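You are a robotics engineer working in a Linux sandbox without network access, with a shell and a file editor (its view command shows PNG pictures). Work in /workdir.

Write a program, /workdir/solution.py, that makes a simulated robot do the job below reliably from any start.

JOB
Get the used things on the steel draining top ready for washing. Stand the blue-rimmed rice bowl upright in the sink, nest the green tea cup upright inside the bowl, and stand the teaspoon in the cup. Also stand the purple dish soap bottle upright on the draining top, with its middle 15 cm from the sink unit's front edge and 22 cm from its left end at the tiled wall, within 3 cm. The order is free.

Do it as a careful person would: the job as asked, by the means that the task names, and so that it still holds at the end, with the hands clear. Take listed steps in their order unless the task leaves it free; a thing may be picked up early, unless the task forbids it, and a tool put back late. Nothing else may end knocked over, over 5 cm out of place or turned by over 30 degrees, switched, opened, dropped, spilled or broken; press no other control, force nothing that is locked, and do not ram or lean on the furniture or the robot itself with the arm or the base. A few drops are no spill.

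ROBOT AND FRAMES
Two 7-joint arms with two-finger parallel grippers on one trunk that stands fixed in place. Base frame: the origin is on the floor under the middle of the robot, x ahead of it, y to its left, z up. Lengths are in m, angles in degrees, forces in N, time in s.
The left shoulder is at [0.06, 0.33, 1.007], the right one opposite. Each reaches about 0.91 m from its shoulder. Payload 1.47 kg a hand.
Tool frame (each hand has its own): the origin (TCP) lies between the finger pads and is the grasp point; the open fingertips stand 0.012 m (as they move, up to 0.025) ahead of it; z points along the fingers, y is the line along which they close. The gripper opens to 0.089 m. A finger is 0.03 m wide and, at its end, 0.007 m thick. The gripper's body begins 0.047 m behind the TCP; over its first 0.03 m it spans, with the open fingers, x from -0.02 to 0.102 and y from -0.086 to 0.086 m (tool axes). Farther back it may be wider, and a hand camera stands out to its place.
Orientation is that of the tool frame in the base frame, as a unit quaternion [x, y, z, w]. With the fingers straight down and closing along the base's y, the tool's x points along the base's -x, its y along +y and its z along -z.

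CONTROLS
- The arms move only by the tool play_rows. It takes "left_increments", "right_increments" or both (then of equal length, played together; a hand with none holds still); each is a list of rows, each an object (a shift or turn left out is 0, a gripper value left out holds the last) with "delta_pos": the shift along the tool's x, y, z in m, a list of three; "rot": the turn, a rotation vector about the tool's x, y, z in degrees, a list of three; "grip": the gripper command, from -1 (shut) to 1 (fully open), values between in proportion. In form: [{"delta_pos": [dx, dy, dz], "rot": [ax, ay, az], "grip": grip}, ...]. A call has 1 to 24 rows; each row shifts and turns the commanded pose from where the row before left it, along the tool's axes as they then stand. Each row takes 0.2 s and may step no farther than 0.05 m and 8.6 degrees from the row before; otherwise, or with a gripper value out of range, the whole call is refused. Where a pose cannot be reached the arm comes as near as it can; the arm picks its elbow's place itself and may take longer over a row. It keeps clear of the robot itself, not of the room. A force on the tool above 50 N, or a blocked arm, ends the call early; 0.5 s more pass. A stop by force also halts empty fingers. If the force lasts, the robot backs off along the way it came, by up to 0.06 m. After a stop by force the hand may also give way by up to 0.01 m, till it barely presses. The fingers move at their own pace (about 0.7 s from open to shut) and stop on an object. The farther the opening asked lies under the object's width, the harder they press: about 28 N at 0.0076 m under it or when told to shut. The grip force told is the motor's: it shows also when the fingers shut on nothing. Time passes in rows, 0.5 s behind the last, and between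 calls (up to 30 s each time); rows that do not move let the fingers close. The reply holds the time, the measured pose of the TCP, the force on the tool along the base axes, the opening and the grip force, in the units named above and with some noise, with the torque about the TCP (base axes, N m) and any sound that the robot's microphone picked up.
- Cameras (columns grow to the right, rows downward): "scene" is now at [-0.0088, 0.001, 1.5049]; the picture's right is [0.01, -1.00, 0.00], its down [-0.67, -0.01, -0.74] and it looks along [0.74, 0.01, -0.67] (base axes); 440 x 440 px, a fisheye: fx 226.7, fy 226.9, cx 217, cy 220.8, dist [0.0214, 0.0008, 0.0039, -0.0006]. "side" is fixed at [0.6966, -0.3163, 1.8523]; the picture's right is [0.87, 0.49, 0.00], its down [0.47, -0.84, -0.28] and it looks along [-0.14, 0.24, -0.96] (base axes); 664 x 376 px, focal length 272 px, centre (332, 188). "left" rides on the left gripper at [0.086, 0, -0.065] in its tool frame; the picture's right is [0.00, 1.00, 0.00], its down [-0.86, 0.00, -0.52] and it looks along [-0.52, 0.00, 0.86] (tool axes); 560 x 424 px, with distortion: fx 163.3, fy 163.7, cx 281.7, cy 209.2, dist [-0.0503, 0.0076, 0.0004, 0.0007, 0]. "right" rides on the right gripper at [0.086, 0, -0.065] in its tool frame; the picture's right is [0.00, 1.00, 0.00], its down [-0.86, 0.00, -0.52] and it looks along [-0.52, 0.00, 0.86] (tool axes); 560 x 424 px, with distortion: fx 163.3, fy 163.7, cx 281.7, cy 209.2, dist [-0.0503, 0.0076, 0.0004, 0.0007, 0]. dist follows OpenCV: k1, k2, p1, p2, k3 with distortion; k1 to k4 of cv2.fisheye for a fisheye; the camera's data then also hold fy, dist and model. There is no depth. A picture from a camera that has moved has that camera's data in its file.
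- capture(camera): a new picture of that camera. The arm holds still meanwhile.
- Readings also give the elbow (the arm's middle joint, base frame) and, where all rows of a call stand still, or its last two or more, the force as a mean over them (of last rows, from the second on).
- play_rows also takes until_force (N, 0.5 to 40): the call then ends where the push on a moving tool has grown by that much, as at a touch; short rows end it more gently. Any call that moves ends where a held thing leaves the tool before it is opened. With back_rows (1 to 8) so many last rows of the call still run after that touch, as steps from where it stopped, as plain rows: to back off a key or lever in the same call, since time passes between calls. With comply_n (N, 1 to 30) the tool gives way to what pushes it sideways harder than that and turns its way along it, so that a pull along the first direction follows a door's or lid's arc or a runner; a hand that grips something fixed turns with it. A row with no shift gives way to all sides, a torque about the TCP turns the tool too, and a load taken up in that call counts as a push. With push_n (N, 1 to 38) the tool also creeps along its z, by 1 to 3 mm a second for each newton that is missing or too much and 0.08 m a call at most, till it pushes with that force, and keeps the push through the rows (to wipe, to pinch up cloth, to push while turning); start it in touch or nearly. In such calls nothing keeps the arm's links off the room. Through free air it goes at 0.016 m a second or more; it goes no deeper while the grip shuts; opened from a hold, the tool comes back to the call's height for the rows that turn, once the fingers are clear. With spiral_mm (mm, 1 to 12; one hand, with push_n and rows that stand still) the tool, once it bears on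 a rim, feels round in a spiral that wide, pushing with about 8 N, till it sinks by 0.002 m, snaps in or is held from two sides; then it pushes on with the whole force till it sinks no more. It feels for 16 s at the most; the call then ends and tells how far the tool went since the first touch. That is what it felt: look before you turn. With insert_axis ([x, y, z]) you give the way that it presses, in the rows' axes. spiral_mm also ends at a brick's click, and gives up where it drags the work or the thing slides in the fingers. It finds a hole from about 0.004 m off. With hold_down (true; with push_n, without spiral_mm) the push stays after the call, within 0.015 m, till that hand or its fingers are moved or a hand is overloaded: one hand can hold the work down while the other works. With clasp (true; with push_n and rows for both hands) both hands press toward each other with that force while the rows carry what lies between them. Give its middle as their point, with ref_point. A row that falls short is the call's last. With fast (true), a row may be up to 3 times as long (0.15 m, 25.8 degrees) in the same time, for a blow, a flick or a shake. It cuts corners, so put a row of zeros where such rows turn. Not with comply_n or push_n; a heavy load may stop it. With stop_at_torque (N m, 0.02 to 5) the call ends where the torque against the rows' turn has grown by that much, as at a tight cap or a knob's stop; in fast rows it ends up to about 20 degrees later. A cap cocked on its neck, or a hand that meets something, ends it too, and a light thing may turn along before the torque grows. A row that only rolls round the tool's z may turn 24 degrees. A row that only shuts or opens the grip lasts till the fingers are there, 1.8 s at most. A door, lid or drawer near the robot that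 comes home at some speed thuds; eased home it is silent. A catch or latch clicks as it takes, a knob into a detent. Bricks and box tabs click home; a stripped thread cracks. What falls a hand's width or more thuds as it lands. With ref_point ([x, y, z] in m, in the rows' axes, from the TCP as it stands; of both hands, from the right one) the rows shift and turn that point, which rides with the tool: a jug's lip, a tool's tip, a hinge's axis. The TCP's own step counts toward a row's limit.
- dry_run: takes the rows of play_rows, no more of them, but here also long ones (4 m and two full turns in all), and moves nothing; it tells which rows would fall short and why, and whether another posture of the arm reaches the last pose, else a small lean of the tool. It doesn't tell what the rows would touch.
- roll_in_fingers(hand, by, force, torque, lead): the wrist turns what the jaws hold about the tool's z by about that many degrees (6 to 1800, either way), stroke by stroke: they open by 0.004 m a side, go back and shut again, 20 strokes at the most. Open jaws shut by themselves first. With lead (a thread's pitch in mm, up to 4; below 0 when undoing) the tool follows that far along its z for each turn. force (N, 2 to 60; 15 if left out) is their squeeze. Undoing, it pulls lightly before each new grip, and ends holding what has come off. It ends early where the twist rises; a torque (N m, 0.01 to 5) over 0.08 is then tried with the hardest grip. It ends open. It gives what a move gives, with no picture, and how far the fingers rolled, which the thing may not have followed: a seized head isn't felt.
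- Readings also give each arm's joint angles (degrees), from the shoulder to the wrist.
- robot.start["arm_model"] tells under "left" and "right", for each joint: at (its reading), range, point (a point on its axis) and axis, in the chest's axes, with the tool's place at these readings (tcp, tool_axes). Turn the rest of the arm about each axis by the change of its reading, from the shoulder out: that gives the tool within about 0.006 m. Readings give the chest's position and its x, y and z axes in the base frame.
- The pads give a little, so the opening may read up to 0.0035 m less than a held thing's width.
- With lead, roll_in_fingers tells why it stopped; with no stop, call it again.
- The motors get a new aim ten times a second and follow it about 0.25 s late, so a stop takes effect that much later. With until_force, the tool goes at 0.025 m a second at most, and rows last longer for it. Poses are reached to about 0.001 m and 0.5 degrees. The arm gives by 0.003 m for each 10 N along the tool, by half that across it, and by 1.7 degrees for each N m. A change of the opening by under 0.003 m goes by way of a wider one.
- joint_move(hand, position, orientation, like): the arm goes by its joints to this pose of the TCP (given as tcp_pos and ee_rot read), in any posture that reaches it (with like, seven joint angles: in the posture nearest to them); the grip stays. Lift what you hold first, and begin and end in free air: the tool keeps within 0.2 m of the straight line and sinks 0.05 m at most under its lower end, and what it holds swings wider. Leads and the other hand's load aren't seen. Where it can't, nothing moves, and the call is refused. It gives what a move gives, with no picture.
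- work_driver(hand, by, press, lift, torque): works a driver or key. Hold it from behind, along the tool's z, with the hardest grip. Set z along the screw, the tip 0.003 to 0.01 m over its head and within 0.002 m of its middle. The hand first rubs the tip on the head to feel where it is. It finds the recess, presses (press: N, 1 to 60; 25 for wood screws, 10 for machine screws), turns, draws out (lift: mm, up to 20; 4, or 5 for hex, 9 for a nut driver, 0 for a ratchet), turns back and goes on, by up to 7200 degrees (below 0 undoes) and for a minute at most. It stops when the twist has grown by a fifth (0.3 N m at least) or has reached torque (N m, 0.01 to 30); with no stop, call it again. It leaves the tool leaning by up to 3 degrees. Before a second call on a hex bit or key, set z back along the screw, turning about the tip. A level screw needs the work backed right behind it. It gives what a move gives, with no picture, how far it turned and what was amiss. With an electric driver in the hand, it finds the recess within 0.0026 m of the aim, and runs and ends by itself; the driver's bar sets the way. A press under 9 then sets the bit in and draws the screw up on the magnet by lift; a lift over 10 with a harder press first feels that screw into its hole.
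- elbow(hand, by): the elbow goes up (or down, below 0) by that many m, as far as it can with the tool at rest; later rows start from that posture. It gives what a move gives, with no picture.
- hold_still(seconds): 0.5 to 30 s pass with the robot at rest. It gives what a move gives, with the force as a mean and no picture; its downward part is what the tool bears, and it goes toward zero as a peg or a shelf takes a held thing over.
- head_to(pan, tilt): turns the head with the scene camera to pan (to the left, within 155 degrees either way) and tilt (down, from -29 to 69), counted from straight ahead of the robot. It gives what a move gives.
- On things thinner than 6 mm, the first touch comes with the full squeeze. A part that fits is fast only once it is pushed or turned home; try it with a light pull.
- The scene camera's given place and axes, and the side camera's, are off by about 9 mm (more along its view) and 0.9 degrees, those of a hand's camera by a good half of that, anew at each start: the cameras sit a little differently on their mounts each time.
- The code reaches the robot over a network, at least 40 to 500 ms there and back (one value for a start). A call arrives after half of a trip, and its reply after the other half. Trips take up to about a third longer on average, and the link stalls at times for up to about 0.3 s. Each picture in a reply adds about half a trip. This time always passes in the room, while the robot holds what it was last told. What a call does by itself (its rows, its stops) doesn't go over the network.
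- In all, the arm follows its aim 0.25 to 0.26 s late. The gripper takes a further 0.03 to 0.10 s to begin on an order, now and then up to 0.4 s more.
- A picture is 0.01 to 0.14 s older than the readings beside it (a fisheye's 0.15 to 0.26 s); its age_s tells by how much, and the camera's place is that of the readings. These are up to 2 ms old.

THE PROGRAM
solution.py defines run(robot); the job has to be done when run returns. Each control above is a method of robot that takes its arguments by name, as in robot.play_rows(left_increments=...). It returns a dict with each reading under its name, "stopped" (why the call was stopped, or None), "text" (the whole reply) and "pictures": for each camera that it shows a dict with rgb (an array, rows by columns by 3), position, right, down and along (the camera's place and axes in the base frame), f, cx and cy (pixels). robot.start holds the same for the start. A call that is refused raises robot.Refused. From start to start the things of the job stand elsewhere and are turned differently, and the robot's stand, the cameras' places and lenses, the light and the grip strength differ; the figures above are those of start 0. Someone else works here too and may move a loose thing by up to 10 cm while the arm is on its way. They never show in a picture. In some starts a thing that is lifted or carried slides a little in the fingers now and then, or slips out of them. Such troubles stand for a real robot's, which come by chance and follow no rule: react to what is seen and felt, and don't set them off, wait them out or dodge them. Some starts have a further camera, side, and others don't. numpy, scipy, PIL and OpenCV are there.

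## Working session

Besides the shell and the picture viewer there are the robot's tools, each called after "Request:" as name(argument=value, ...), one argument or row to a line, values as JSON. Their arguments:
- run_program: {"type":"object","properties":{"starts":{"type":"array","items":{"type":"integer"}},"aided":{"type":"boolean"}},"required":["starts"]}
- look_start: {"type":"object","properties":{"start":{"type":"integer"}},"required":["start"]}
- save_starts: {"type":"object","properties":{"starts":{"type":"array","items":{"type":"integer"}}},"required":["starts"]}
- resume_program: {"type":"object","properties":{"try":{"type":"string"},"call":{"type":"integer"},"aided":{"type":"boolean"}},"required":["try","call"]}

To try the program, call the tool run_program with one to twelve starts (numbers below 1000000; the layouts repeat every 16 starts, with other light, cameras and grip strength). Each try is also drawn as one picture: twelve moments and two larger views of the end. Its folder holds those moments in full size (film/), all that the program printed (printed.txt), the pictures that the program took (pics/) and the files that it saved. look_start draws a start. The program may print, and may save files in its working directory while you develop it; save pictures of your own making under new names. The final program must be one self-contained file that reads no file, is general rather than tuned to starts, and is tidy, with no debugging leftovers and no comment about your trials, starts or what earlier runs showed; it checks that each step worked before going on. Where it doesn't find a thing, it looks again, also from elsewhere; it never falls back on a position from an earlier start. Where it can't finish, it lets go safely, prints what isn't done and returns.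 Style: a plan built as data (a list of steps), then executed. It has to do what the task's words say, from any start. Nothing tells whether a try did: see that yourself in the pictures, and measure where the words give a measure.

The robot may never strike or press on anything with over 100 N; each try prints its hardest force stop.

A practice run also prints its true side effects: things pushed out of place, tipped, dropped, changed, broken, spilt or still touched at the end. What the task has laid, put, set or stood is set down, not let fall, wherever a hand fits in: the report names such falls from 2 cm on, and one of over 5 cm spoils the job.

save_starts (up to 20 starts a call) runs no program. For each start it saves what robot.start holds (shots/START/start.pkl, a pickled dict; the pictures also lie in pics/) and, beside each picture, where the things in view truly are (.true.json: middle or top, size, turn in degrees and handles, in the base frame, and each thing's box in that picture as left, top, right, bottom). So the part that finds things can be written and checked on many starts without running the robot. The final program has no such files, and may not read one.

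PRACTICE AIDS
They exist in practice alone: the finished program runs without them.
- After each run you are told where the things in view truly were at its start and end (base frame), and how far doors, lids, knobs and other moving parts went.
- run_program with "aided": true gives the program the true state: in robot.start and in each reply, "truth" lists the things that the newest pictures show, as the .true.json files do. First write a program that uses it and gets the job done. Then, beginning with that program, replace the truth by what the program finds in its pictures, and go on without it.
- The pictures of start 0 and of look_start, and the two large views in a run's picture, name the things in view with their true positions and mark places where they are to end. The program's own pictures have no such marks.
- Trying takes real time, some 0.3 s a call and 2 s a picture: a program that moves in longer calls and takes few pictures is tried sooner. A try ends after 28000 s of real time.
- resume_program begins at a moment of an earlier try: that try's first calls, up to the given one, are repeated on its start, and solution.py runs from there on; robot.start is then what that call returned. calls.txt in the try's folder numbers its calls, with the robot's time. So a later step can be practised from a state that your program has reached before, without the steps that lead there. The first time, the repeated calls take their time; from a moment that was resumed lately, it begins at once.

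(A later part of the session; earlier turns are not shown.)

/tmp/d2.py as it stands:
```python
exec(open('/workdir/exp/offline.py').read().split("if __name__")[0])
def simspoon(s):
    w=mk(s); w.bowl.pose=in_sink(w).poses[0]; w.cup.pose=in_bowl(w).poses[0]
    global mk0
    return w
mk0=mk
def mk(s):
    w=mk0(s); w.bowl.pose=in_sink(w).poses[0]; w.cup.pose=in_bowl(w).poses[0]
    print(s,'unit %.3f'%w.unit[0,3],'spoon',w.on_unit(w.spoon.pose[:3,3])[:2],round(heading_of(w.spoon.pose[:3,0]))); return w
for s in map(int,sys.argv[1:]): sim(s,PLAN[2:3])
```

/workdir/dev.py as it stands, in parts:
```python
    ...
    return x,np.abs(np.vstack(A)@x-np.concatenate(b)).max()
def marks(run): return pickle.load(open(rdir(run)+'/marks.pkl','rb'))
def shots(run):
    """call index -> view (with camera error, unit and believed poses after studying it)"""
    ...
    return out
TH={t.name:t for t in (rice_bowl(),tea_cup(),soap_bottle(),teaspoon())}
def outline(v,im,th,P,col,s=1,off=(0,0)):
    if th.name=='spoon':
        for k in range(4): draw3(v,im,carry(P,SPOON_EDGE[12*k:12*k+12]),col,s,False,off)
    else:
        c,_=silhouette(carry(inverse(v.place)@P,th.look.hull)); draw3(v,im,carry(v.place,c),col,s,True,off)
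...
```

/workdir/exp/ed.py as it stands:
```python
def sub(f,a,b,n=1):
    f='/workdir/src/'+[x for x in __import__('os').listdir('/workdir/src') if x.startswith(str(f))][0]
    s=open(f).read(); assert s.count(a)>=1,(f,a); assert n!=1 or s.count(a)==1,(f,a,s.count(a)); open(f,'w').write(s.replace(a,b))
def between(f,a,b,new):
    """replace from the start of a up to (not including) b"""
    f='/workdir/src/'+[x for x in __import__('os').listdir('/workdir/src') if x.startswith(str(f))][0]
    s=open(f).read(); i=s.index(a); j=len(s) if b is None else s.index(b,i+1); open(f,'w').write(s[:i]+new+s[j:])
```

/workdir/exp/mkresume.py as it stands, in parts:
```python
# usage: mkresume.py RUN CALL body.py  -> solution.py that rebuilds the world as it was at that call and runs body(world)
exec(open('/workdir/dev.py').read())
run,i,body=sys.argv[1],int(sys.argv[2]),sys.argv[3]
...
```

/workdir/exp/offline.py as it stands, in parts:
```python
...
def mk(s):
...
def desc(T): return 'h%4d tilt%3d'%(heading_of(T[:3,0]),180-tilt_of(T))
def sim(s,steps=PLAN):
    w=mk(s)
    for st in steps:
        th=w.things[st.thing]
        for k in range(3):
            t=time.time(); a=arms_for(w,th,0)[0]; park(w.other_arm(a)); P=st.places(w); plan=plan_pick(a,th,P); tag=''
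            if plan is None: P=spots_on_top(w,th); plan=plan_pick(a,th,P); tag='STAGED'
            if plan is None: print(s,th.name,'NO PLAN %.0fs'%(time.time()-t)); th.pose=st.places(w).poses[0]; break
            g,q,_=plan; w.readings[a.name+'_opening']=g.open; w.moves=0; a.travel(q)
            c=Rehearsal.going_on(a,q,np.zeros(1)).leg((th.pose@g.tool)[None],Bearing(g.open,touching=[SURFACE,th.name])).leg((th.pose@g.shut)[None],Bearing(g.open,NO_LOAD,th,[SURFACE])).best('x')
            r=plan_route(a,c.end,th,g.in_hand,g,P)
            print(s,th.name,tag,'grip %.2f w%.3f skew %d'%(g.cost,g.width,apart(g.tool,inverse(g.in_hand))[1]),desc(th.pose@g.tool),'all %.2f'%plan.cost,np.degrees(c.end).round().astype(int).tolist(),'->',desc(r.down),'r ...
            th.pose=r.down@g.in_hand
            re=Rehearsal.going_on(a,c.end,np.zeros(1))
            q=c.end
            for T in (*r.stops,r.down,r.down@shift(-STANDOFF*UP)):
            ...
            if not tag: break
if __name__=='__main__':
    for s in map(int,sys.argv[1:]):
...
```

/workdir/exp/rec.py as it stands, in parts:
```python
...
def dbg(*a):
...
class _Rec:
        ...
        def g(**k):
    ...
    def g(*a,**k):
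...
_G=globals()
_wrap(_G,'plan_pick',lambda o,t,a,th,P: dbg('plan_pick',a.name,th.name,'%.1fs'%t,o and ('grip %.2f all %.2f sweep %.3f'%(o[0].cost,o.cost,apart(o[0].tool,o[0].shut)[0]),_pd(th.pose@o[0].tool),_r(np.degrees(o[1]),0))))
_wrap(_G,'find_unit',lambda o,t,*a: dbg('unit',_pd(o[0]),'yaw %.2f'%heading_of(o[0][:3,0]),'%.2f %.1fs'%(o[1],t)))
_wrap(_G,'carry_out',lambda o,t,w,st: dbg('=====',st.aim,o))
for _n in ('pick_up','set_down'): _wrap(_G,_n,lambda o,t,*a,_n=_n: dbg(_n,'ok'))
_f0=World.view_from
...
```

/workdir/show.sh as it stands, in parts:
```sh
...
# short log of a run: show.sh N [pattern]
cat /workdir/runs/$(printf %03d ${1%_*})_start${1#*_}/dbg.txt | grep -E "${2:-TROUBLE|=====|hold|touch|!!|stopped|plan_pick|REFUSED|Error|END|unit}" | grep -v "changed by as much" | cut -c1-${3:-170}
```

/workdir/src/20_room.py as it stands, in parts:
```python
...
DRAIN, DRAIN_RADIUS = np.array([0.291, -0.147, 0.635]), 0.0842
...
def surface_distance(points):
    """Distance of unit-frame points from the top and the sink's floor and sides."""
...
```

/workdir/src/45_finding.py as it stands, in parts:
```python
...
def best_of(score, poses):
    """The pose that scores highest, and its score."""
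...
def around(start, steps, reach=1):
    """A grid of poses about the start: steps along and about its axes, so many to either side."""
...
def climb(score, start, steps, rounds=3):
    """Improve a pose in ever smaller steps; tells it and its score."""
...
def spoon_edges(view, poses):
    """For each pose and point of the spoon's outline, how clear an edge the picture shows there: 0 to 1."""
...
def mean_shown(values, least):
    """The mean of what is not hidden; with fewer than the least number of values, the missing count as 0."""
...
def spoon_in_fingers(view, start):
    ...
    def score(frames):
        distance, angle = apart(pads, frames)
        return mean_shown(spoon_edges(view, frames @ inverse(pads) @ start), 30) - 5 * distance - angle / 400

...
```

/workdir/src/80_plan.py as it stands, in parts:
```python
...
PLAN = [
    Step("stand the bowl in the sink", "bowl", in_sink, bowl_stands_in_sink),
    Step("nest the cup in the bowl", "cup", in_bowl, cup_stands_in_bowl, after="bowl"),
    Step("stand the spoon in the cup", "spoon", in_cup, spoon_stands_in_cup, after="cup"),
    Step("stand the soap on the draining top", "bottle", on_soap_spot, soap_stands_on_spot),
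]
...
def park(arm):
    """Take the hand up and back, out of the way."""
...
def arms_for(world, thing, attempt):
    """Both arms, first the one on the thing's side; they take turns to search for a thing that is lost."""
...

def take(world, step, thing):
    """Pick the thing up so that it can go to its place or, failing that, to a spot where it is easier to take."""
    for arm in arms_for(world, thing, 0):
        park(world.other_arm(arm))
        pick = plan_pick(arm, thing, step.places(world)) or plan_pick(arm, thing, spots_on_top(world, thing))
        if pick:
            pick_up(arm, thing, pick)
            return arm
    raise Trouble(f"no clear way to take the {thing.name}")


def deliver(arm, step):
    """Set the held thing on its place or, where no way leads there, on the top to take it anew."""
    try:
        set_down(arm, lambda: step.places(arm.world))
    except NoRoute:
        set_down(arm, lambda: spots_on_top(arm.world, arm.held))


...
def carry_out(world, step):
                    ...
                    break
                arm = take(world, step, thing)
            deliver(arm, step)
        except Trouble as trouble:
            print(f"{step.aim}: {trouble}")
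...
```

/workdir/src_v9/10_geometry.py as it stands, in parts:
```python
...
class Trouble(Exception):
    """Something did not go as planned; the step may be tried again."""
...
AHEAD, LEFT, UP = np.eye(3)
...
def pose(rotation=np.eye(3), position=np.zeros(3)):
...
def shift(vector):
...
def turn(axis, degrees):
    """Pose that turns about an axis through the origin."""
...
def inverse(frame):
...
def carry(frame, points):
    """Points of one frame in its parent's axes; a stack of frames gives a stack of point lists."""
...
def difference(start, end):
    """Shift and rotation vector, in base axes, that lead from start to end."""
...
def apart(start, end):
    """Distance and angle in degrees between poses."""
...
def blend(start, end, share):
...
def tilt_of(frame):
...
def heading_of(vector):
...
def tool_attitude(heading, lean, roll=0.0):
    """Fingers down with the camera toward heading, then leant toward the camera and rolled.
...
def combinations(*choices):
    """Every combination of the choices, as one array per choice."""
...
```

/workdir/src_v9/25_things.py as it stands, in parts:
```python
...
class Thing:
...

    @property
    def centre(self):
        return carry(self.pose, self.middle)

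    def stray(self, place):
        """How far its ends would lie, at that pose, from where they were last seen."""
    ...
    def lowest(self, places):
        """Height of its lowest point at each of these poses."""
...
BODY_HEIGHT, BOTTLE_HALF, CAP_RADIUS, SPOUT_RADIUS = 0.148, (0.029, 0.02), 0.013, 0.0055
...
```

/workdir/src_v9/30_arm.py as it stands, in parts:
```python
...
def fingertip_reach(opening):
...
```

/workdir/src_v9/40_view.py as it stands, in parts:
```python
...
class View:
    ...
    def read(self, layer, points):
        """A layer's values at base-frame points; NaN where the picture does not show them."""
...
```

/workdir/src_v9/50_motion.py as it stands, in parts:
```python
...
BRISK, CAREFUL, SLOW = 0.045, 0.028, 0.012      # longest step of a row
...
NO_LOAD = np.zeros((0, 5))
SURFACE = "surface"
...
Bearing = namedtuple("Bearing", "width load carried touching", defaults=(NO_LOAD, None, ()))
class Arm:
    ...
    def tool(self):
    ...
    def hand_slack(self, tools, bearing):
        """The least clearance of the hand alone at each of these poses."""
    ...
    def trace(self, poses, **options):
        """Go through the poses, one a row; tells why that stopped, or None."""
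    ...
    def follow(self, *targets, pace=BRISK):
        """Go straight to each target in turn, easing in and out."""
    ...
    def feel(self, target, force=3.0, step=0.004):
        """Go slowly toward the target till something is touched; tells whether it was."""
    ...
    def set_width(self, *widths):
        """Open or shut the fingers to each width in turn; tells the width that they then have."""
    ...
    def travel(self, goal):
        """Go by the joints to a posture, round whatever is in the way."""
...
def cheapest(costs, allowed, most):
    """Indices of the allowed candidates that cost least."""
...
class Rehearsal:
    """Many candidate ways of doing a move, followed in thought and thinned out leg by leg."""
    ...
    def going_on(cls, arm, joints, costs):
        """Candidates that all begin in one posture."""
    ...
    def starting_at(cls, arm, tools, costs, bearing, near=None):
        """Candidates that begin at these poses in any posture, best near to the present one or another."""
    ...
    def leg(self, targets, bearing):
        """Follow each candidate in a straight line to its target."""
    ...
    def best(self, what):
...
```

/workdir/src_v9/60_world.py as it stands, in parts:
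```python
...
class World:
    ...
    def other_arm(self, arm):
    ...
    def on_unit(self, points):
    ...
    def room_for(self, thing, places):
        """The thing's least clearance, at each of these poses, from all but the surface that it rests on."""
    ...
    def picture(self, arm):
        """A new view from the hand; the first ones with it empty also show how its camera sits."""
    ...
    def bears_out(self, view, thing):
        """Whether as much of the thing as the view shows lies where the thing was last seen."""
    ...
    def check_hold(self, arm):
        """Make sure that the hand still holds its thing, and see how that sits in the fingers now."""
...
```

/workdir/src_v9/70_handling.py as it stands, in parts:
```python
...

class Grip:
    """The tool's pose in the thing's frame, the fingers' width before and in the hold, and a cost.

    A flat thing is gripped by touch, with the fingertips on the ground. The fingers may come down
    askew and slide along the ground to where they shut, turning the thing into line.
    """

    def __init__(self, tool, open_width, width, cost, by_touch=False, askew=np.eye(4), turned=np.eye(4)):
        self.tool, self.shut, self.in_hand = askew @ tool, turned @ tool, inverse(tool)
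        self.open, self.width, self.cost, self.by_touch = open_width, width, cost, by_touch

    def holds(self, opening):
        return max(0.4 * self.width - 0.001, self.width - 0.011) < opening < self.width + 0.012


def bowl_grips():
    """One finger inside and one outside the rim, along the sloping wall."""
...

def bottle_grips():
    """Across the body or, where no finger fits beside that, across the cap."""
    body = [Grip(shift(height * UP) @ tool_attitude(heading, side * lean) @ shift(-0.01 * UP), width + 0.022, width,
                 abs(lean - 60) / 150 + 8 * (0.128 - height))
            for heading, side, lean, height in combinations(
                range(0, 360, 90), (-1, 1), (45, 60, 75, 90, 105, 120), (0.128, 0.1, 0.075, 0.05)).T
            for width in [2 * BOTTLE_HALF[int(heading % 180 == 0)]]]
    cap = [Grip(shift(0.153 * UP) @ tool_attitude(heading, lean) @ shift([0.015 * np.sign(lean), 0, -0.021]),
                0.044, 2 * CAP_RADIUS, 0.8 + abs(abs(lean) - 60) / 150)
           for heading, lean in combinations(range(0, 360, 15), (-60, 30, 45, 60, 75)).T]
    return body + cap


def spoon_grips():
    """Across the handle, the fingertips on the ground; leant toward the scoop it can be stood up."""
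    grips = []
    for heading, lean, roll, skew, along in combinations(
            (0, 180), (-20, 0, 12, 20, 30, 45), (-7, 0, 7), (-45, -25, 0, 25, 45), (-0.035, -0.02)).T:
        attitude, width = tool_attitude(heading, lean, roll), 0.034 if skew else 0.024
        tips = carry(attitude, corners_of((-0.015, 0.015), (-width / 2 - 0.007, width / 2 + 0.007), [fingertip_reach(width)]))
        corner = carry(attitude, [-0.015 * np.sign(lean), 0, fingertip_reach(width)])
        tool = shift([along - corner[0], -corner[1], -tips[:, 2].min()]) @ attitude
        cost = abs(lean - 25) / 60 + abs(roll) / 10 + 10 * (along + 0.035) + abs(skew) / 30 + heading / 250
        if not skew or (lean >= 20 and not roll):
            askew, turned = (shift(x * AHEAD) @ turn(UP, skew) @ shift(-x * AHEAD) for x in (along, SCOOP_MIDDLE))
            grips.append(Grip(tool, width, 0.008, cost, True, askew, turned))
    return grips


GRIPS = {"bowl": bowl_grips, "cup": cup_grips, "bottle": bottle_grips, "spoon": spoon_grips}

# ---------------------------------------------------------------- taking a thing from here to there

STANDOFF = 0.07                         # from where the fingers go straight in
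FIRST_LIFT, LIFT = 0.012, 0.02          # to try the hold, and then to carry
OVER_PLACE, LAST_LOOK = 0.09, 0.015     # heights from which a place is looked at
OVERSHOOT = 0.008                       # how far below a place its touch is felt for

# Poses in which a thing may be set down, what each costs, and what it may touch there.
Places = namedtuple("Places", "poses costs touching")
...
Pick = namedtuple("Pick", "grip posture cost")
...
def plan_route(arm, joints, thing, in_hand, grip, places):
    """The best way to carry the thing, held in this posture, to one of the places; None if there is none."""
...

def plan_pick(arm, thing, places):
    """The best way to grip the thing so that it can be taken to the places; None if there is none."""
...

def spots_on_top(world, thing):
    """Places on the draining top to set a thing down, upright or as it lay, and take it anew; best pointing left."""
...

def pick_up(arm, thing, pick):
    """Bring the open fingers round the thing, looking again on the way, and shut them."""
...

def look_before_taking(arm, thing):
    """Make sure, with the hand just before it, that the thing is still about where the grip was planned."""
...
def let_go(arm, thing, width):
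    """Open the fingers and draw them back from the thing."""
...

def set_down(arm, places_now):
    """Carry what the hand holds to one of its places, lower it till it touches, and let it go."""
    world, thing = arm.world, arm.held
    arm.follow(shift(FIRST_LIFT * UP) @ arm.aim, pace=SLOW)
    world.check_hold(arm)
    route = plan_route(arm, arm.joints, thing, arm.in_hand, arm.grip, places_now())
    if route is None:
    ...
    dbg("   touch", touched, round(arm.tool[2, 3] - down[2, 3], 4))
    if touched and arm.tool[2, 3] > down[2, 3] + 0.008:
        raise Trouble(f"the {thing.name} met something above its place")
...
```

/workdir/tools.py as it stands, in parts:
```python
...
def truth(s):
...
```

```bash
cd /workdir; cat > /tmp/d14.py <<'E'
exec(open('/workdir/exp/offline.py').read().split("if __name__")[0])
for s in range(16):
    w=mk(s); th=w.bottle; arm=w.arms['right']
    yaw=heading_of(th.pose[:3,0]); out=[]
    for extra,back in ((0.022,0.01),(0.014,0.01),(0.014,0.02),(0.014,0.028)):
        G=[Grip(shift(height * UP) @ tool_attitude(heading, side * lean) @ shift(-back * UP), width + extra, width,0)
            for heading, side, lean, height in combinations(range(0, 360, 90), (-1, 1), (45, 60, 75, 90), (0.128, 0.1)).T
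            for width in [2 * BOTTLE_HALF[int(heading % 180 == 0)]]]
        sl=np.array([arm.hand_slack((th.pose@g.tool)[None],Bearing(g.open,touching=[SURFACE,'bottle']))[0] for g in G])
        k=sl.argmax(); T=th.pose@G[k].tool
        out.append('%5.1f(w%d h%d n%d)'%(1000*sl[k],1000*G[k].width,heading_of(T[:3,2]),(sl>0).sum()))
    print(s,np.round(w.on_unit(th.pose[:3,3])[:2],3),'yaw %4d'%yaw,*out)
E
python /tmp/d14.py
```

```text
0 [ 0.436 -0.453] yaw   -5  -1.8(w58 h-95 n0)  -1.8(w58 h-95 n0)  -2.6(w58 h-95 n0)  -2.1(w58 h-95 n0)
1 [ 0.404 -0.453] yaw -152  12.8(w58 h-62 n6)  12.8(w58 h-62 n6)  20.4(w58 h-62 n8)  26.6(w58 h-62 n8)
2 [ 0.45  -0.455] yaw -106 -13.5(w40 h-107 n0) -13.5(w40 h-107 n0) -15.6(w40 h-107 n0) -17.2(w40 h-107 n0)
3 [ 0.28  -0.468] yaw  146  -5.7(w58 h-124 n0)  -5.2(w58 h-124 n0)   2.0(w58 h-124 n4)   7.7(w58 h-124 n15)
4 [ 0.342 -0.474] yaw   12   5.0(w58 h-78 n9)   3.5(w58 h-78 n7)  12.5(w58 h-78 n8)  16.5(w58 h-78 n10)
5 [ 0.396 -0.459] yaw    0   8.3(w58 h-90 n2)   8.3(w58 h-90 n2)   9.8(w58 h-90 n3)  15.5(w58 h-90 n3)
6 [ 0.439 -0.461] yaw  -55   2.4(w40 h-55 n5)   3.6(w40 h-55 n5)  10.7(w40 h-55 n8)  16.4(w40 h-55 n8)
7 [ 0.34  -0.467] yaw   86  10.2(w40 h-93 n3)  10.1(w40 h-93 n3)  19.3(w40 h-94 n6)  26.2(w40 h-94 n8)
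8 [ 0.45  -0.438] yaw -128  16.0(w58 h-38 n8)  17.8(w58 h-38 n10)  23.1(w58 h-38 n14)  27.4(w58 h-38 n14)
9 [ 0.46  -0.443] yaw   66  -1.9(w58 h-23 n0)  -1.0(w58 h-23 n0)   2.9(w58 h-23 n7)   6.0(w58 h-23 n11)
10 [ 0.411 -0.473] yaw -166   2.1(w58 h-76 n4)   1.0(w58 h-76 n2)   9.4(w58 h-76 n4)  16.1(w58 h-76 n6)
11 [ 0.422 -0.447] yaw -109  -0.1(w40 h-110 n0)  -0.1(w40 h-110 n0)  -0.9(w40 h-110 n0)  -0.5(w40 h-110 n0)
12 [ 0.451 -0.396] yaw   97   4.2(w58 h6 n11)   6.9(w58 h6 n11)   3.5(w58 h6 n12)   2.5(w58 h6 n8)
13 [ 0.45  -0.454] yaw -113 -12.9(w58 h-23 n0) -12.0(w58 h-23 n0)  -8.1(w58 h-23 n0)  -5.0(w58 h-23 n0)
14 [ 0.414 -0.453] yaw -152  12.8(w58 h-62 n6)  12.8(w58 h-62 n6)  20.4(w58 h-62 n8)  25.9(w58 h-62 n8)
15 [ 0.354 -0.463] yaw  156   3.4(w58 h-114 n2)   3.5(w58 h-114 n2)   9.0(w58 h-114 n4)  10.8(w58 h-114 n4)
```

```bash
cd /workdir; cat > /tmp/d15.py <<'E'
exec(open('/workdir/dev.py').read())
import re,os
def spoon_cases():
    for d in sorted(glob.glob('runs/00[89]_*')+glob.glob('runs/01[2-9]*')+glob.glob('runs/0[2-9]*')):
        run='%d_%s'%(int(d[5:8]),d[14:])
        if not os.path.exists(d+'/marks.pkl'): continue
        calls=[(int(m[0]),m[1]) for m in re.findall(r'\[\s*(\d+) [^\]]*\] hold spoon (.*)',open(d+'/dbg.txt').read())]
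        if not calls: continue
        S=shots(run)
        for c,txt in calls: yield run,c,txt,S[c]
if __name__=='__main__':
  for run,c,txt,v in spoon_cases():
    t=v.truth.get('teaspoon')
    if not t: print(run,c,'no truth'); continue
    T=v.tool; loc=carry(inverse(T),np.array(t['centre'])); P=v.poses['spoon']
    print(run.ljust(5),c,txt[:4],txt[txt.index('in grip')+8:].ljust(42),'true mid in tool',np.round(1000*loc,1),'est',np.round(1000*carry(inverse(T)@P,[0.001,0,.003]),1),'tilt',t['tilt'],round(tilt_of(P)))
E
python /tmp/d15.py
```

```text
8_0   100 0.88 [0.9, -0.8, 0.3] [0.2, -0.2, 2.1]          true mid in tool [35.7  0.8 16.6] est [33.   0.8 16.9] tilt 3 0
8_0   103 0.85 [0.6, -0.8, 0.4] [0.3, -1.2, 2.2]          true mid in tool [35.6  1.7 16.3] est [32.9  1.  17.5] tilt 3 1
8_0   110 0.77 [-0.5, -2.1, -1.7] [0.3, -2.2, 2.3]        true mid in tool [36.5 -0.4 16.6] est [33.5 -1.1 15.2] tilt 4 1
8_0   114 0.91 [0.1, -2.0, -1.4] [0.3, -2.2, 2.3]         true mid in tool [36.3 -0.2 16. ] est [32.6 -1.2 16.1] tilt 5 0
8_0   138 0.96 [-0.4, -0.5, 0.3] [2.1, -0.5, -0.5]        true mid in tool [18.  -0.1 41.1] est [17.9 -0.6 40.4] tilt 3 2
8_0   141 0.94 [-0.6, -0.5, 0.2] [2.0, -1.0, -0.6]        true mid in tool [17.7 -0.1 41.5] est [17.5 -0.2 40.3] tilt 3 2
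8_0   146 0.86 [-0.2, -2.5, -0.3] [3.1, -1.0, 0.7]        true mid in tool [18.5  0.2 40.9] est [17.5 -1.1 39.8] tilt 3 1
8_0   150 0.94 [-0.8, -1.6, 0.6] [3.6, -1.0, -0.2]        true mid in tool [17.9 -0.6 41. ] est [17.8 -0.5 41. ] tilt 4 1
8_0   168 0.94 [0.1, -0.6, 0.6] [2.1, 1.0, -0.5]          true mid in tool [19.1  0.1 41.4] est [18.3 -0.1 40.1] tilt 3 2
8_0   174 0.74 [-1.2, 0.1, 1.5] [3.9, -1.0, -1.9]         true mid in tool [18.1 -0.9 41.4] est [16.6 -0.1 41.8] tilt 66 70
8_0   178 0.35 [-1.2, 0.1, 1.5] [3.9, -1.0, -1.9]         true mid in tool [17.7 -0.2 41.3] est [16.7  0.3 41.4] tilt 64 68
8_2   99 0.90 [1.1, 0.3, 0.7] [0.6, 0.5, -0.4]           true mid in tool [ 6.   0.6 26.7] est [ 4.7  0.8 26. ] tilt 3 1
8_2   102 0.84 [1.1, 0.3, 0.7] [0.6, 0.5, -0.4]           true mid in tool [ 6.   0.1 26.7] est [ 4.4  0.6 25.8] tilt 3 1
8_2   107 0.74 [0.1, -0.4, 1.5] [1.0, -1.5, 0.2]          true mid in tool [ 6.1 -0.4 26.7] est [ 4.8 -0.3 27.2] tilt 2 2
8_2   111 0.73 [0.9, -0.6, 1.7] [3.2, -0.5, -0.3]         true mid in tool [ 6.1 -0.3 27. ] est [ 4.4  0.3 27. ] tilt 4 2
8_2   129 0.92 [1.1, -0.6, 1.1] [2.1, 1.5, -0.5]          true mid in tool [17.8  0.1 41. ] est [17.  -0.6 39.4] tilt 3 2
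8_2   132 0.92 [2.7, 0.2, 2.5] [1.0, 3.0, -0.5]           true mid in tool [18.2 -0.2 41. ] est [16.2 -0.2 39.5] tilt 3 3
8_2   137 0.85 [2.7, -0.7, 2.5] [2.1, 3.0, -0.5]          true mid in tool [17.9 -0.6 40.8] est [16.1 -0.1 39.4] tilt 1 1
8_2   141 0.89 [2.7, -0.7, 2.5] [2.1, 3.0, -0.5]          true mid in tool [17.8 -0.6 40.7] est [16.2 -0.7 39.4] tilt 2 0
8_2   159 0.90 [1.1, -0.6, 0.9] [1.9, -0.5, -0.9]         true mid in tool [18.5 -0.4 34.5] est [18.  -0.5 34.1] tilt 3 2
8_2   162 0.90 [1.1, -0.6, 0.9] [1.9, -0.5, -0.9]         true mid in tool [18.4 -0.2 34.8] est [17.9 -0.7 34.5] tilt 3 2
8_2   167 0.88 [0.9, -0.2, 0.8] [1.0, -1.0, -1.3]         true mid in tool [18.8 -0.1 35.1] est [17.9 -0.9 34. ] tilt 3 1
8_2   171 0.90 [1.1, -0.4, 0.9] [1.5, -0.5, -1.1]         true mid in tool [18.9 -0.8 34.1] est [17.9 -0.6 33.9] tilt 3 1
8_2   189 0.93 [1.8, -0.2, 1.6] [0.7, 1.0, -0.2]          true mid in tool [17.2 -0.5 40.4] est [15.8 -0.4 39.8] tilt 3 1
8_2   192 0.93 [2.0, -0.4, 1.7] [1.4, 1.5, -0.3]          true mid in tool [17.  -0.3 40.4] est [16.2 -0.5 39.5] tilt 3 2
8_2   197 0.83 [2.6, -1.6, 1.9] [1.6, 2.0, 0.3]           true mid in tool [16.8 -0.1 40.9] est [15.5 -1.  39.5] tilt 2 1
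8_2   201 0.89 [2.9, -0.6, 2.7] [2.0, 2.5, -0.5]          true mid in tool [16.9 -0.1 40.5] est [15.1 -0.2 39.7] tilt 2 1
8_2   219 0.91 [0.5, 0.7, 0.7] [-0.3, -1.0, -0.6]         true mid in tool [19.3  0.1 34.7] est [18.4 -0.3 34.7] tilt 3 1
8_2   222 0.90 [0.5, 0.7, 0.7] [-0.3, -1.0, -0.6]         true mid in tool [19.3 -0.4 34.6] est [18.3 -0.2 34.1] tilt 3 1
8_2   227 0.90 [0.5, 0.7, 0.7] [-0.3, -1.0, -0.6]         true mid in tool [19.4 -0.2 35.1] est [18.5 -0.2 34.6] tilt 4 0
8_2   231 0.91 [0.5, 0.7, 0.7] [-0.3, -1.0, -0.6]         true mid in tool [19.   0.1 34.9] est [18.4 -0.3 34.2] tilt 4 0
8_2   249 0.90 [2.0, 0.5, 0.6] [0.2, 1.5, -0.5]           true mid in tool [20.2 -0.4 34.6] est [18.3 -0.3 32.8] tilt 3 2
8_2   252 0.91 [2.0, 0.7, 0.6] [-0.3, 1.5, -0.6]          true mid in tool [19.9 -0.2 35.5] est [18.5 -0.1 33.1] tilt 3 2
8_2   257 0.82 [2.0, 0.7, 0.6] [-0.3, 1.5, -0.6]          true mid in tool [19.6 -0.1 34.4] est [18.6 -0.2 32.8] tilt 1 0
8_2   261 0.91 [1.1, 0.5, 0.9] [0.2, 1.0, -0.5]           true mid in tool [20.   0.2 35.2] est [18.7 -0.1 33.5] tilt 1 1
9_13  105 0.75 [4.2, 0.7, 2.5] [-1.7, 2.0, -1.1]          true mid in tool [11.  -1.  46.8] est [ 9.5 -1.5 45.9] tilt 3 3
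9_13  112 0.55 [6.8, 2.0, 4.3] [-0.5, -4.5, -1.8]         true mid in tool [ 1.6 -0.9 44.5] est [ 0.1  0.2 45.9] tilt 73 74
9_13  116 0.60 [-2.1, -0.2, -9.4] [1.2, -22.6, -0.1]      true mid in tool [ 1.5  0.1 44. ] est [ 1.4 -0.1 46.7] tilt 67 86
9_3   108 0.78 [1.0, -0.5, 4.3] [1.9, 2.0, -2.4]          true mid in tool [ 1.9  0.2 38.3] est [-0.2 -0.1 38.7] tilt 3 3
9_3   115 0.59 [7.9, -2.1, 12.9] [2.0, 4.5, 0.5]          true mid in tool [-3.8  0.2 33.4] est [-9.8 -0.5 40.3] tilt 70 66
9_3   119 0.29 [7.9, -2.1, 12.9] [2.0, 4.5, 0.5]          true mid in tool [-5.9 -0.2 32. ] est [-9.7 -0.8 40.3] tilt 73 68
9_4   92 0.61 [-2.4, 0.9, 4.7] [-0.8, 1.5, 0.8]          true mid in tool [-33.9  -0.8  15.3] est [-37.8  -1.3  16.9] tilt 3 2
9_4   95 0.63 [-2.4, 0.9, 4.7] [-0.8, 1.5, 0.8]          true mid in tool [-33.8  -0.9  15.2] est [-38.   -1.4  16.8] tilt 3 2
9_4   100 0.60 [-1.9, -0.1, 4.5] [-1.0, 1.5, 0.3]         true mid in tool [-35.   -0.1  15. ] est [-37.9   0.3  16.3] tilt 1 0
9_4   104 0.62 [-1.7, -0.3, 5.0] [-0.1, 1.5, 1.1]         true mid in tool [-34.9   0.2  15.4] est [-38.1  -0.2  17.1] tilt 2 1
9_4   123 0.95 [-1.2, 0.7, 1.0] [-0.4, -0.0, -0.2]        true mid in tool [19.5  0.4 41.9] est [18.7  0.3 41.2] tilt 3 0
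9_4   129 0.83 [-1.5, 1.7, 0.9] [0.3, -1.0, -1.5]         true mid in tool [18.5 -0.6 41.9] est [17.5  0.6 41.2] tilt 65 69
9_4   133 0.40 [-1.5, 1.7, 0.9] [0.3, -1.0, -1.5]         true mid in tool [19.1 -0.1 41.8] est [17.6  0.8 41.2] tilt 65 68
9_5   94 0.95 [0.1, -0.2, 0.5] [0.4, 0.5, 0.6]           true mid in tool [21.7  1.1 30.5] est [21.1  0.7 29. ] tilt 3 1
9_5   100 0.78 [3.3, -0.5, 2.8] [-1.3, -0.5, 1.3]         true mid in tool [17.9  0.2 31.7] est [15.7 -0.1 31.5] tilt 68 69
9_5   104 0.20 [3.3, -0.5, 2.8] [-1.3, -0.5, 1.3]         true mid in tool [17.7  0.6 31.3] est [15.6 -0.2 31.3] tilt 67 68
9_6   93 0.89 [0.8, -1.7, 0.1] [2.0, -0.5, 0.4]          true mid in tool [21.3 -0.1 30. ] est [19.6 -0.6 28.8] tilt 3 2
9_6   101 0.83 [0.6, -1.0, 2.2] [0.0, -5.0, -0.0]         true mid in tool [18.   0.2 31.2] est [16.2 -0.6 32.6] tilt 67 72
9_6   105 0.23 [0.6, -1.0, 2.2] [0.0, -5.0, -0.0]         true mid in tool [17.4  0.5 31.6] est [16.3 -0.7 32.7] tilt 62 68
9_7   112 0.86 [-0.8, -0.0, 0.8] [0.0, -1.5, 0.0]         true mid in tool [35.9  0.7 14.1] est [34.2  0.5 15.6] tilt 3 1
9_7   115 0.83 [-0.8, -0.0, 0.8] [0.0, -1.5, 0.0]         true mid in tool [36.9  0.7 14.5] est [34.1  0.2 15.6] tilt 3 1
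9_7   121 0.64 [-0.7, 0.8, -0.2] [-1.1, -6.0, -0.1]       true mid in tool [35.5  0.5 14.4] est [32.1  0.4 17.3] tilt 4 5
9_7   125 0.68 [-2.0, -1.5, -3.0] [1.7, -8.0, 0.6]        true mid in tool [36.2 -0.  14.5] est [31.9 -0.9 15.5] tilt 9 3
9_7   143 0.92 [1.4, -0.4, 0.7] [1.4, 1.5, -0.4]          true mid in tool [18.7 -0.  41.1] est [17.  -0.2 39.1] tilt 3 2
9_7   149 0.78 [0.8, -0.9, 1.6] [1.1, -0.0, 0.1]          true mid in tool [17.2 -0.5 41.9] est [15.4 -0.4 41. ] tilt 67 69
9_7   153 0.29 [0.8, -0.9, 1.6] [1.1, -0.0, 0.1]          true mid in tool [17.5  0.3 41.4] est [15.8 -0.3 41. ] tilt 65 68
9_9   130 0.84 [-1.8, -1.1, -0.5] [0.6, 0.5, -0.3]        true mid in tool [ 9.3 -1.1 29.7] est [ 7.6 -1.4 27.7] tilt 3 1
```

```bash
cd /workdir; cat > /tmp/d16.py <<'E'
__name__='x'; exec(open('/tmp/d15.py').read())
def variant(view,start,pa,pd,least):
    pads = view.tool @ shift((fingertip_reach(view.opening) - 0.004) * UP)
    def score(frames):
        distance, angle = apart(pads, frames)
        return mean_shown(spoon_edges(view, frames @ inverse(pads) @ start), least) - pd * distance - angle / pa
    rough, _ = best_of(score, around(pads, [0.002, 0.0015, 0.002, 0, 2, 0], [6, 1, 4, 0, 14, 0]))
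    found, value = climb(score, rough, [0.001, 0.001, 0.001, 1, 1, 1], 2)
    return found @ inverse(pads) @ start, value
cases=[c for c in spoon_cases() if c[0]!='8_2' or c[1]<115]
res={}
for par in ((400,5,30),(150,5,30),(100,5,30),(150,10,30),(100,8,30)):
    prev=None; out=[]
    for run,c,txt,v in cases:
        t=v.truth['teaspoon']
        if prev is None or prev[0]!=run or c-prev[1]>12:
            ih=inverse(v.tool)@v.poses['spoon']
        else:
            f,m=variant(v,v.tool@ih,*par)
            if m>.5: ih=inverse(v.tool)@f
            P=v.tool@ih; e=1000*np.linalg.norm(carry(P,[.001,0,.003])-t['centre']); te=np.degrees(np.arcsin(-P[2,0]))
            tt=t['tilt']+3 if t['tilt']>40 else np.nan
            out.append((run,c,m,e,te-tt if tt==tt else abs(te)-abs(t['tilt']-3)))
        prev=(run,c)
    E=np.array([o[3:] for o in out]); print(par,'pos rms %.1f max %.1f  tilt rms %.1f max %.1f'%(np.sqrt((E[:,0]**2).mean()),E[:,0].max(),np.sqrt((E[:,1]**2).mean()),np.abs(E[:,1]).max()))
    print('   ',[(o[0],o[1],round(float(o[2]),2),round(o[3]),round(o[4])) for o in out if o[3]>4.5 or abs(o[4])>3.5])
E
python /tmp/d16.py
```

```text
(400, 5, 30) pos rms 3.0 max 6.1  tilt rms 2.1 max 10.0
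    [('9_13', 116, 0.58, 5, 10), ('9_4', 95, 0.72, 6, 0), ('9_4', 100, 0.6, 6, -1), ('9_4', 104, 0.64, 6, -1), ('9_7', 121, 0.67, 5, 3)]
(150, 5, 30) pos rms 3.1 max 6.1  tilt rms 1.6 max 5.2
    [('9_4', 95, 0.71, 6, 0), ('9_4', 100, 0.6, 6, -1), ('9_4', 104, 0.64, 6, -1), ('9_7', 121, 0.63, 5, 4), ('9_7', 125, 0.7, 4, -5), ('9_7', 149, 0.75, 5, -3), ('9_7', 153, 0.34, 5, -2)]
(100, 5, 30) pos rms 3.3 max 6.7  tilt rms 1.9 max 5.2
    [('9_13', 112, 0.52, 4, -4), ('9_4', 95, 0.71, 6, 0), ('9_4', 100, 0.58, 5, -1), ('9_4', 104, 0.66, 5, 0), ('9_7', 121, 0.62, 5, 4), ('9_7', 125, 0.69, 4, -5), ('9_7', 149, 0.74, 6, -2), ('9_7', 153, 0.35, 7, -2)]
(150, 10, 30) pos rms 3.1 max 6.1  tilt rms 1.7 max 5.2
    [('9_3', 115, 0.59, 5, -2), ('9_3', 119, 0.33, 5, -3), ('9_4', 95, 0.7, 6, 0), ('9_4', 100, 0.59, 6, -1), ('9_4', 104, 0.64, 5, 0), ('9_7', 121, 0.62, 5, 4), ('9_7', 125, 0.69, 4, -5)]
(100, 8, 30) pos rms 3.2 max 6.3  tilt rms 1.7 max 5.2
    [('9_3', 115, 0.59, 6, -3), ('9_3', 119, 0.33, 6, -4), ('9_4', 95, 0.7, 6, 0), ('9_4', 100, 0.59, 6, -1), ('9_4', 104, 0.64, 6, 0), ('9_7', 121, 0.64, 5, 3), ('9_7', 125, 0.67, 4, -5)]
```

```bash
cd /workdir; python - <<'E'
exec(open('/workdir/exp/ed.py').read())
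sub(45,'- 5 * distance - angle / 400','- 5 * distance - angle / 150')
between(70,'class Grip:','def bowl_grips','''class Grip:
    """The tool's pose in the thing's frame, the fingers' width before and in the hold, and a cost.

    Where the height matters most, the fingertips find it by touch.
    """

    def __init__(self, tool, open_width, width, cost, by_touch=False):
        self.tool, self.in_hand = tool, inverse(tool)
        self.open, self.width, self.cost, self.by_touch = open_width, width, cost, by_touch

    def holds(self, opening):
        return max(0.4 * self.width - 0.001, self.width - 0.011) < opening < self.width + 0.012


''')
between(70,'def bottle_grips','GRIPS = ','''def bottle_grips():
    """Across the body or, where no finger fits beside that, across the short cap."""
    body = [Grip(shift(height * UP) @ tool_attitude(heading, side * lean) @ shift(-back * UP), width + 0.02, width,
                 abs(lean - 60) / 150 + 8 * (0.128 - height) + 30 * (back - 0.01))
            for heading, side, lean, height, back in combinations(
                range(0, 360, 90), (-1, 1), range(45, 135, 15), (0.128, 0.1, 0.075, 0.05), (0.01, 0.019)).T
            for width in [2 * BOTTLE_HALF[int(heading % 180 == 0)]]]
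    cap = [Grip(shift(0.153 * UP) @ tool_attitude(heading, lean) @ shift([0.015 * np.sign(lean), 0, -0.021]),
                0.044, 2 * CAP_RADIUS, 2 + abs(abs(lean) - 60) / 150)
           for heading, lean in combinations(range(0, 360, 15), (-60, 30, 45, 60, 75)).T]
    return body + cap


def spoon_grips():
    """Across the handle, the fingertips on the ground; leant toward the scoop it can be stood up."""
    width = 0.024
    return [Grip(shift(along * AHEAD) @ tool_attitude(heading, lean) @ inverse(lowest_tip(width, lean)), width, 0.008,
                 abs(lean - 25) / 60 + 10 * (along + 0.035) + heading / 250, by_touch=True)
            for heading, lean, along in combinations((0, 180), (-20, 0, 12, 20, 30, 45), (-0.035, -0.02)).T]


def presses(thing):
    """Shut fingertips on top of a lying thing, best with an edge across it."""
    ends, grips = carry(thing.pose, thing.ends), []
    for share in (0.25, 0.45, 0.65):
        above = ends[0] + share * (ends[1] - ends[0]) + 0.05 * UP
        spot = inverse(thing.pose) @ shift(above - thing.distance(above) * UP)
        for heading, lean, roll in combinations(range(0, 360, 20), (0, 20, 40), (-30, 0, 30)).T:
            tool = spot @ tool_attitude(heading, lean, roll) @ inverse(lowest_tip(0, lean, roll))
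            grips.append(Grip(tool, 0, 0, (lean + abs(roll)) / 100 + 0.5 * bool(lean and roll), by_touch=True))
    return grips


def lowest_tip(width, lean, roll=0):
    """The shift from the TCP to the lowest point of the fingertips."""
    return shift([-0.015 * np.sign(lean), (width / 2 + 0.007) * np.sign(roll), fingertip_reach(width)])


''')
between(70,'def plan_pick','def spots_on_top','''def approaches(arm, thing, grips, most):
    """A rehearsal of the fingers coming to the thing, for the best of these grips; they are equally wide open."""
    tools = thing.pose @ np.array([grip.tool for grip in grips])
    costs = np.array([grip.cost for grip in grips]) + arm.world.random.uniform(0, 0.05, len(grips))
    bearing = Bearing(grips[0].open, touching=[SURFACE, thing.name])
    slack = np.where(tools[:, 2, 2] < 0, arm.hand_slack(tools, bearing), -1)
    usable = cheapest(costs + np.exp(-np.maximum(slack, 0) / 0.008), slack > 0, most)
    rehearsal = Rehearsal.starting_at(arm, tools[usable] @ shift(-STANDOFF * UP), costs[usable], Bearing(bearing.width))
    rehearsal.index = usable[rehearsal.index]
    return rehearsal.leg(tools, bearing)


def plan_pick(arm, thing, places):
    """The best way to grip the thing so that it can be taken to the places; None if there is none."""
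    every_grip, options = GRIPS[thing.name](), []
    for width in {grip.open for grip in every_grip}:
        grips = [grip for grip in every_grip if grip.open == width]
        options += [(grips[option.index], option) for option in approaches(arm, thing, grips, 90)]
    picks, tried = [], []
    for grip, (_, start, end, cost) in sorted(options, key=lambda pair: pair[1].cost):
        if len(picks) < 4 and len(tried) < 30 and not any(
                grip is other and np.abs(end - joints).max() < 0.6 for other, joints in tried):
            tried.append((grip, end))
            route = plan_route(arm, end, thing, grip.in_hand, grip, places)
            if route:
                picks.append(Pick(grip, start, cost + route.cost))
    return min(picks, key=lambda pick: pick.cost, default=None)


def roomier_shifts(world, thing):
    """Level shifts that leave a lying thing on its ground with more room above it, the best first."""
    heading, length = combinations(range(0, 360, 30), (0.04, 0.07, 0.1))
    shifts = shift((turn(UP, heading)[:, :3, 0] * length[:, None]))
    ends = carry(np.concatenate([[np.eye(4)], shifts]) @ thing.pose, thing.ends)
    above = ends[:, :, None] + np.outer((0.1, 0.2, 0.3), UP)
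    room = np.minimum(world.slack(above, 0, 0, Bearing(0, carried=thing)), 0.1).mean((1, 2))
    below = world.on_unit(ends[1:]) * [1, 1, 0] + (thing.lowest(thing.pose) - 0.03) * UP
    borne = (surface_distance(below) < -0.02) & (np.linalg.norm((below - DRAIN)[..., :2], axis=-1) > DRAIN_RADIUS)
    clear = np.min([world.room_for(thing, blend(np.eye(4), shifts, share) @ thing.pose) for share in (0.4, 0.7, 1)], 0)
    return shifts[cheapest(0.03 * length - room[1:], borne.all(1) & (clear > 0) & (room[1:] > room[0] + 0.003), 12)]


''')
between(70,'def pick_up','def look_before_taking','''def reach_for(arm, thing, grip, posture):
    """Bring the fingers to the thing, looking again on the way; tells whether they got there."""
    arm.set_width(grip.open)
    arm.travel(posture)
    look_before_taking(arm, thing)
    target = thing.pose @ grip.tool
    bearing = Bearing(grip.open, touching=[SURFACE, thing.name])
    Rehearsal.going_on(arm, arm.joints, np.zeros(1)).leg(target[None], bearing).best(f"the {thing.name}")
    arm.follow(target @ shift(-STANDOFF * UP), pace=CAREFUL)
    if grip.by_touch:
        arm.feel(shift(0.004 * UP) @ target)
        return arm.feel(shift(-0.005 * UP) @ target, step=0.001) and apart(arm.tool, target)[0] < 0.006
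    arm.feel(target)
    return apart(arm.tool, target)[0] < 0.004 and arm.world.bears_out(arm.world.picture(arm), thing)


def pick_up(arm, thing, pick):
    """Bring the open fingers round the thing and shut them."""
    grip = pick.grip
    if not (reach_for(arm, thing, grip, pick.posture) and grip.holds(arm.set_width(grip.width + 0.004, 0))):
        let_go(arm, thing, grip.open)
        raise Trouble(f"the fingers did not get hold of the {thing.name}")
    arm.held, arm.grip = thing, grip
    arm.in_hand = grip.in_hand if grip.by_touch else inverse(arm.tool) @ thing.pose


def draw_out(arm, thing):
    """Press on a lying thing and draw it to where it has more room; tells whether there was a way to."""
    grips = presses(thing)
    pressing, tools = approaches(arm, thing, grips, 60), thing.pose @ np.array([grip.tool for grip in grips])
    for move in roomier_shifts(arm.world, thing):
        for way in copy.copy(pressing).leg(move @ tools, Bearing(0, NO_LOAD, thing, [SURFACE])):
            if reach_for(arm, thing, grips[way.index], way.start):
                start = arm.tool
                arm.trace([blend(arm.aim, move @ arm.aim, share) for share in np.linspace(0, 1, 20)], push_n=5)
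                arm.aim, thing.pose = arm.tool, shift(difference(start, arm.tool)[0] * [1, 1, 0]) @ thing.pose
            let_go(arm, thing, 0)
            return True
    return False


''')
sub(70,'''    arm.follow(shift(FIRST_LIFT * UP) @ arm.aim, pace=SLOW)
    world.check_hold(arm)
    route =''','''    try_hold(arm)
    route =''')
sub(70,'''def set_down(arm, places_now):''','''def try_hold(arm):
    """Lift the held thing a little and look at it; if it has slid in the fingers, put it back."""
    thing, before = arm.held, arm.in_hand
    arm.follow(shift(FIRST_LIFT * UP) @ arm.aim, pace=SLOW)
    arm.world.check_hold(arm)
    sunk = (arm.tool - arm.tool @ arm.in_hand @ inverse(before))[2, 3]
    if sunk > MOST_SLIDE and arm.feel(shift(-FIRST_LIFT * UP) @ arm.aim, force=2.5, step=0.002):
        let_go(arm, thing, arm.grip.open)
        raise Trouble(f"the {thing.name} has slid in the fingers")


def set_down(arm, places_now):''')
sub(70,'''OVERSHOOT = 0.008                       # how far below a place its touch is felt for
''','''OVERSHOOT, EARLY = 0.008, 0.01           # how far below and above a place its touch may come
MOST_SLIDE = 0.006                      # in the fingers, before a thing is gripped anew
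''')
sub(70,'down[2, 3] + 0.008:','down[2, 3] + EARLY:')
between(80,'def take(','def deliver','''def take(world, step, thing):
    """Pick the thing up, to go to its place or to a spot where it is easier to take; tells the arm that has it.

    A thing that lies where the fingers cannot get round it is only drawn out from there.
    """
    for arm in arms_for(world, thing, 0):
        park(world.other_arm(arm))
        pick = plan_pick(arm, thing, step.places(world)) or plan_pick(arm, thing, spots_on_top(world, thing))
        if pick:
            pick_up(arm, thing, pick)
            return arm
        if thing.lies_flat and draw_out(arm, thing):
            return None
    raise Trouble(f"no clear way to take the {thing.name}")


''')
sub(80,'''                arm = take(world, step, thing)
            deliver(arm, step)''','''                arm = take(world, step, thing)
            if arm:
                deliver(arm, step)''')
sub(25,'''    def stray(self, place):''','''    @property
    def lies_flat(self):
        return np.ptp(carry(self.pose, self.ends)[:, 2]) < 0.02

    def stray(self, place):''')
E
sed -i "s/ sweep %.3f'%(o\[0\].cost,o.cost,apart(o\[0\].tool,o\[0\].shut)\[0\])/ w %.3f'%(o[0].cost,o.cost,o[0].width)/; s/for _n in ('pick_up','set_down'): _wrap(_G,_n,lambda o,t,\*a,_n=_n: dbg(_n,'ok'))/for _n in ('pick_up','set_down','draw_out'): _wrap(_G,_n,lambda o,t,*a,_n=_n: dbg(_n,'ok',o))/" exp/rec.py; grep -n "shut\|draw_out" exp/rec.py
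python - <<'E'
s=open('/workdir/exp/offline.py').read()
s=s.replace(".leg((th.pose@g.shut)[None],Bearing(g.open,NO_LOAD,th,[SURFACE]))","").replace("'grip %.2f w%.3f skew %d'%(g.cost,g.width,apart(g.tool,inverse(g.in_hand))[1])","'grip %.2f w%.3f'%(g.cost,g.width)")
s=s.replace("for k in range(3):","for k in range(4):")
s=s.replace("            if plan is None: print(s,th.name,'NO PLAN","""            if plan is None and th.lies_flat:
                G=presses(th); pr=approaches(a,th,G,60); tools=th.pose@np.array([g.tool for g in G]); done=False
                for mv in roomier_shifts(w,th):
                    for way in copy.copy(pr).leg(mv@tools,Bearing(0,NO_LOAD,th,[SURFACE])):
                        print(s,th.name,'DRAW',mv[:2,3],'cost %.2f %.2f'%(G[way.index].cost,way.cost),desc(tools[way.index]),'%.0fs'%(time.time()-t)); th.pose=mv@th.pose; done=True; break
                    if done: break
                if done: continue
            if plan is None: print(s,th.name,'NO PLAN""")
open('/workdir/exp/offline.py','w').write(s)
E
(python /tmp/d2.py 0 1 2 3 4 5 6 7 > /tmp/a.txt 2>&1 & python /tmp/d2.py 8 9 10 11 12 13 14 15 > /tmp/b.txt 2>&1; wait); cat /tmp/a.txt /tmp/b.txt | cut -c1-190
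```

```text
55:for _n in ('pick_up','set_down','draw_out'): _wrap(_G,_n,lambda o,t,*a,_n=_n: dbg(_n,'ok',o))
0 unit 0.345 spoon [0.063 0.428] -140
0 spoon STAGED grip 1.05 w0.008 h  40 tilt 45 all 5.62 [-90, -40, 98, 150, 155, 4, -95] -> h -60 tilt 45 route 2.69 lift 0.02 jm 3 4s
0 spoon  grip 0.08 w0.008 h 119 tilt 20 all 2.12 [11, 30, 7, 98, -18, 68, 147] -> h  80 tilt 48 route 1.48 lift 0.09 jm 3 6s
1 unit 0.345 spoon [0.232 0.265] 99
1 spoon  grip 0.08 w0.008 h  99 tilt 20 all 2.04 [11, 28, 7, 104, -24, 61, 130] -> h  80 tilt 48 route 1.46 lift 0.09 jm 4 9s
2 unit 0.395 spoon [0.183 0.287] -3
2 spoon  grip 0.37 w0.008 h  -3 tilt 12 all 2.59 [12, 13, -7, 130, 2, 25, 0] -> h  80 tilt 56 route 1.65 lift 0.02 jm 2 5s
3 unit 0.245 spoon [0.175 0.449] 178
3 spoon DRAW [-0.035  -0.0606] cost 0.30 0.85 h   0 tilt 29 1s
3 spoon  grip 0.22 w0.008 h 178 tilt 12 all 2.96 [-100, -18, 91, 140, 20, 54, 154] -> h 100 tilt 56 route 2.01 lift 0.02 jm 2 5s
4 unit 0.295 spoon [0.299 0.261] -179
4 spoon STAGED grip 0.95 w0.008 h   0 tilt 19 all 2.95 [11, 19, -4, 125, -6, 16, 14] -> h -90 tilt 19 route 1.35 lift 0.02 jm 2 11s
4 spoon  grip 0.08 w0.008 h  89 tilt 20 all 1.90 [3, 6, 22, 135, -27, 51, 133] -> h  59 tilt 48 route 1.44 lift 0.02 jm 3 6s
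5 unit 0.295 spoon [0.283 0.281] -3
5 spoon  grip 0.22 w0.008 h  -3 tilt 12 all 2.40 [20, 11, -14, 133, 5, 24, -1] -> h  59 tilt 56 route 1.54 lift 0.02 jm 3 8s
6 unit 0.345 spoon [0.093 0.298] 19
6 spoon  grip 0.37 w0.008 h  19 tilt 12 all 2.66 [-20, -11, 28, 158, -1, 21, 28] -> h  80 tilt 56 route 1.71 lift 0.09 jm 2 6s
7 unit 0.345 spoon [0.182 0.381] -90
7 spoon STAGED grip 0.75 w0.008 h -89 tilt 20 all 2.76 [22, 14, -27, 128, -21, 40, -78] -> h  59 tilt 19 route 1.39 lift 0.02 jm 4 12s
7 spoon  grip 0.08 w0.008 h  59 tilt 20 all 1.78 [6, 6, 16, 137, -35, 39, 109] -> h  59 tilt 48 route 1.45 lift 0.02 jm 1 6s
8 unit 0.345 spoon [0.096 0.387] 132
8 spoon  grip 0.08 w0.008 h 132 tilt 30 all 2.18 [13, 16, -7, 121, -19, 67, 149] -> h  80 tilt 38 route 1.55 lift 0.09 jm 4 8s
9 unit 0.345 spoon [0.119 0.391] -17
9 spoon  grip 0.37 w0.008 h -17 tilt 12 all 3.90 [-78, -11, 70, 150, 35, 27, -55] -> h 100 tilt 56 route 2.74 lift 0.09 jm 2 6s
10 unit 0.345 spoon [0.295 0.372] -88
10 spoon STAGED grip 0.90 w0.008 h -88 tilt 20 all 3.11 [10, 32, -12, 99, -18, 51, -77] -> h  89 tilt 19 route 1.33 lift 0.02 jm 4 9s
10 spoon  grip 0.08 w0.008 h  89 tilt 20 all 1.78 [16, 22, 4, 112, -25, 56, 126] -> h  80 tilt 48 route 1.44 lift 0.09 jm 1 6s
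11 unit 0.345 spoon [0.19  0.395] -98
11 spoon STAGED grip 0.90 w0.008 h -98 tilt 20 all 2.99 [25, 15, -31, 128, -20, 36, -86] -> h  59 tilt 19 route 1.43 lift 0.02 jm 4 12s
11 spoon  grip 0.08 w0.008 h  59 tilt 20 all 1.80 [4, 6, 17, 137, -35, 40, 109] -> h  59 tilt 48 route 1.46 lift 0.02 jm 1 6s
12 unit 0.295 spoon [0.198 0.321] -17
12 spoon  grip 0.23 w0.008 h -17 tilt 20 all 2.43 [-24, -3, 27, 153, 32, 12, -44] -> h  59 tilt 48 route 1.55 lift 0.02 jm 3 8s
13 unit 0.295 spoon [0.101 0.427] 139
13 spoon  grip 0.08 w0.008 h 139 tilt 30 all 2.16 [24, 12, -25, 129, -17, 64, 148] -> h  80 tilt 38 route 1.64 lift 0.02 jm 2 10s
14 unit 0.345 spoon [0.228 0.405] -68
14 spoon STAGED grip 0.90 w0.008 h -68 tilt 20 all 2.72 [16, 24, -22, 112, -13, 52, -64] -> h  89 tilt 19 route 1.29 lift 0.02 jm 3 13s
14 spoon  grip 0.08 w0.008 h  89 tilt 20 all 1.81 [6, 23, 15, 111, -30, 57, 129] -> h  80 tilt 48 route 1.48 lift 0.09 jm 1 6s
15 unit 0.295 spoon [0.235 0.435] 157
15 spoon  grip 0.08 w0.008 h 157 tilt 19 all 3.38 [26, 36, -40, 99, 12, 70, 140] -> h  80 tilt 48 route 2.10 lift 0.02 jm 3 8s
```

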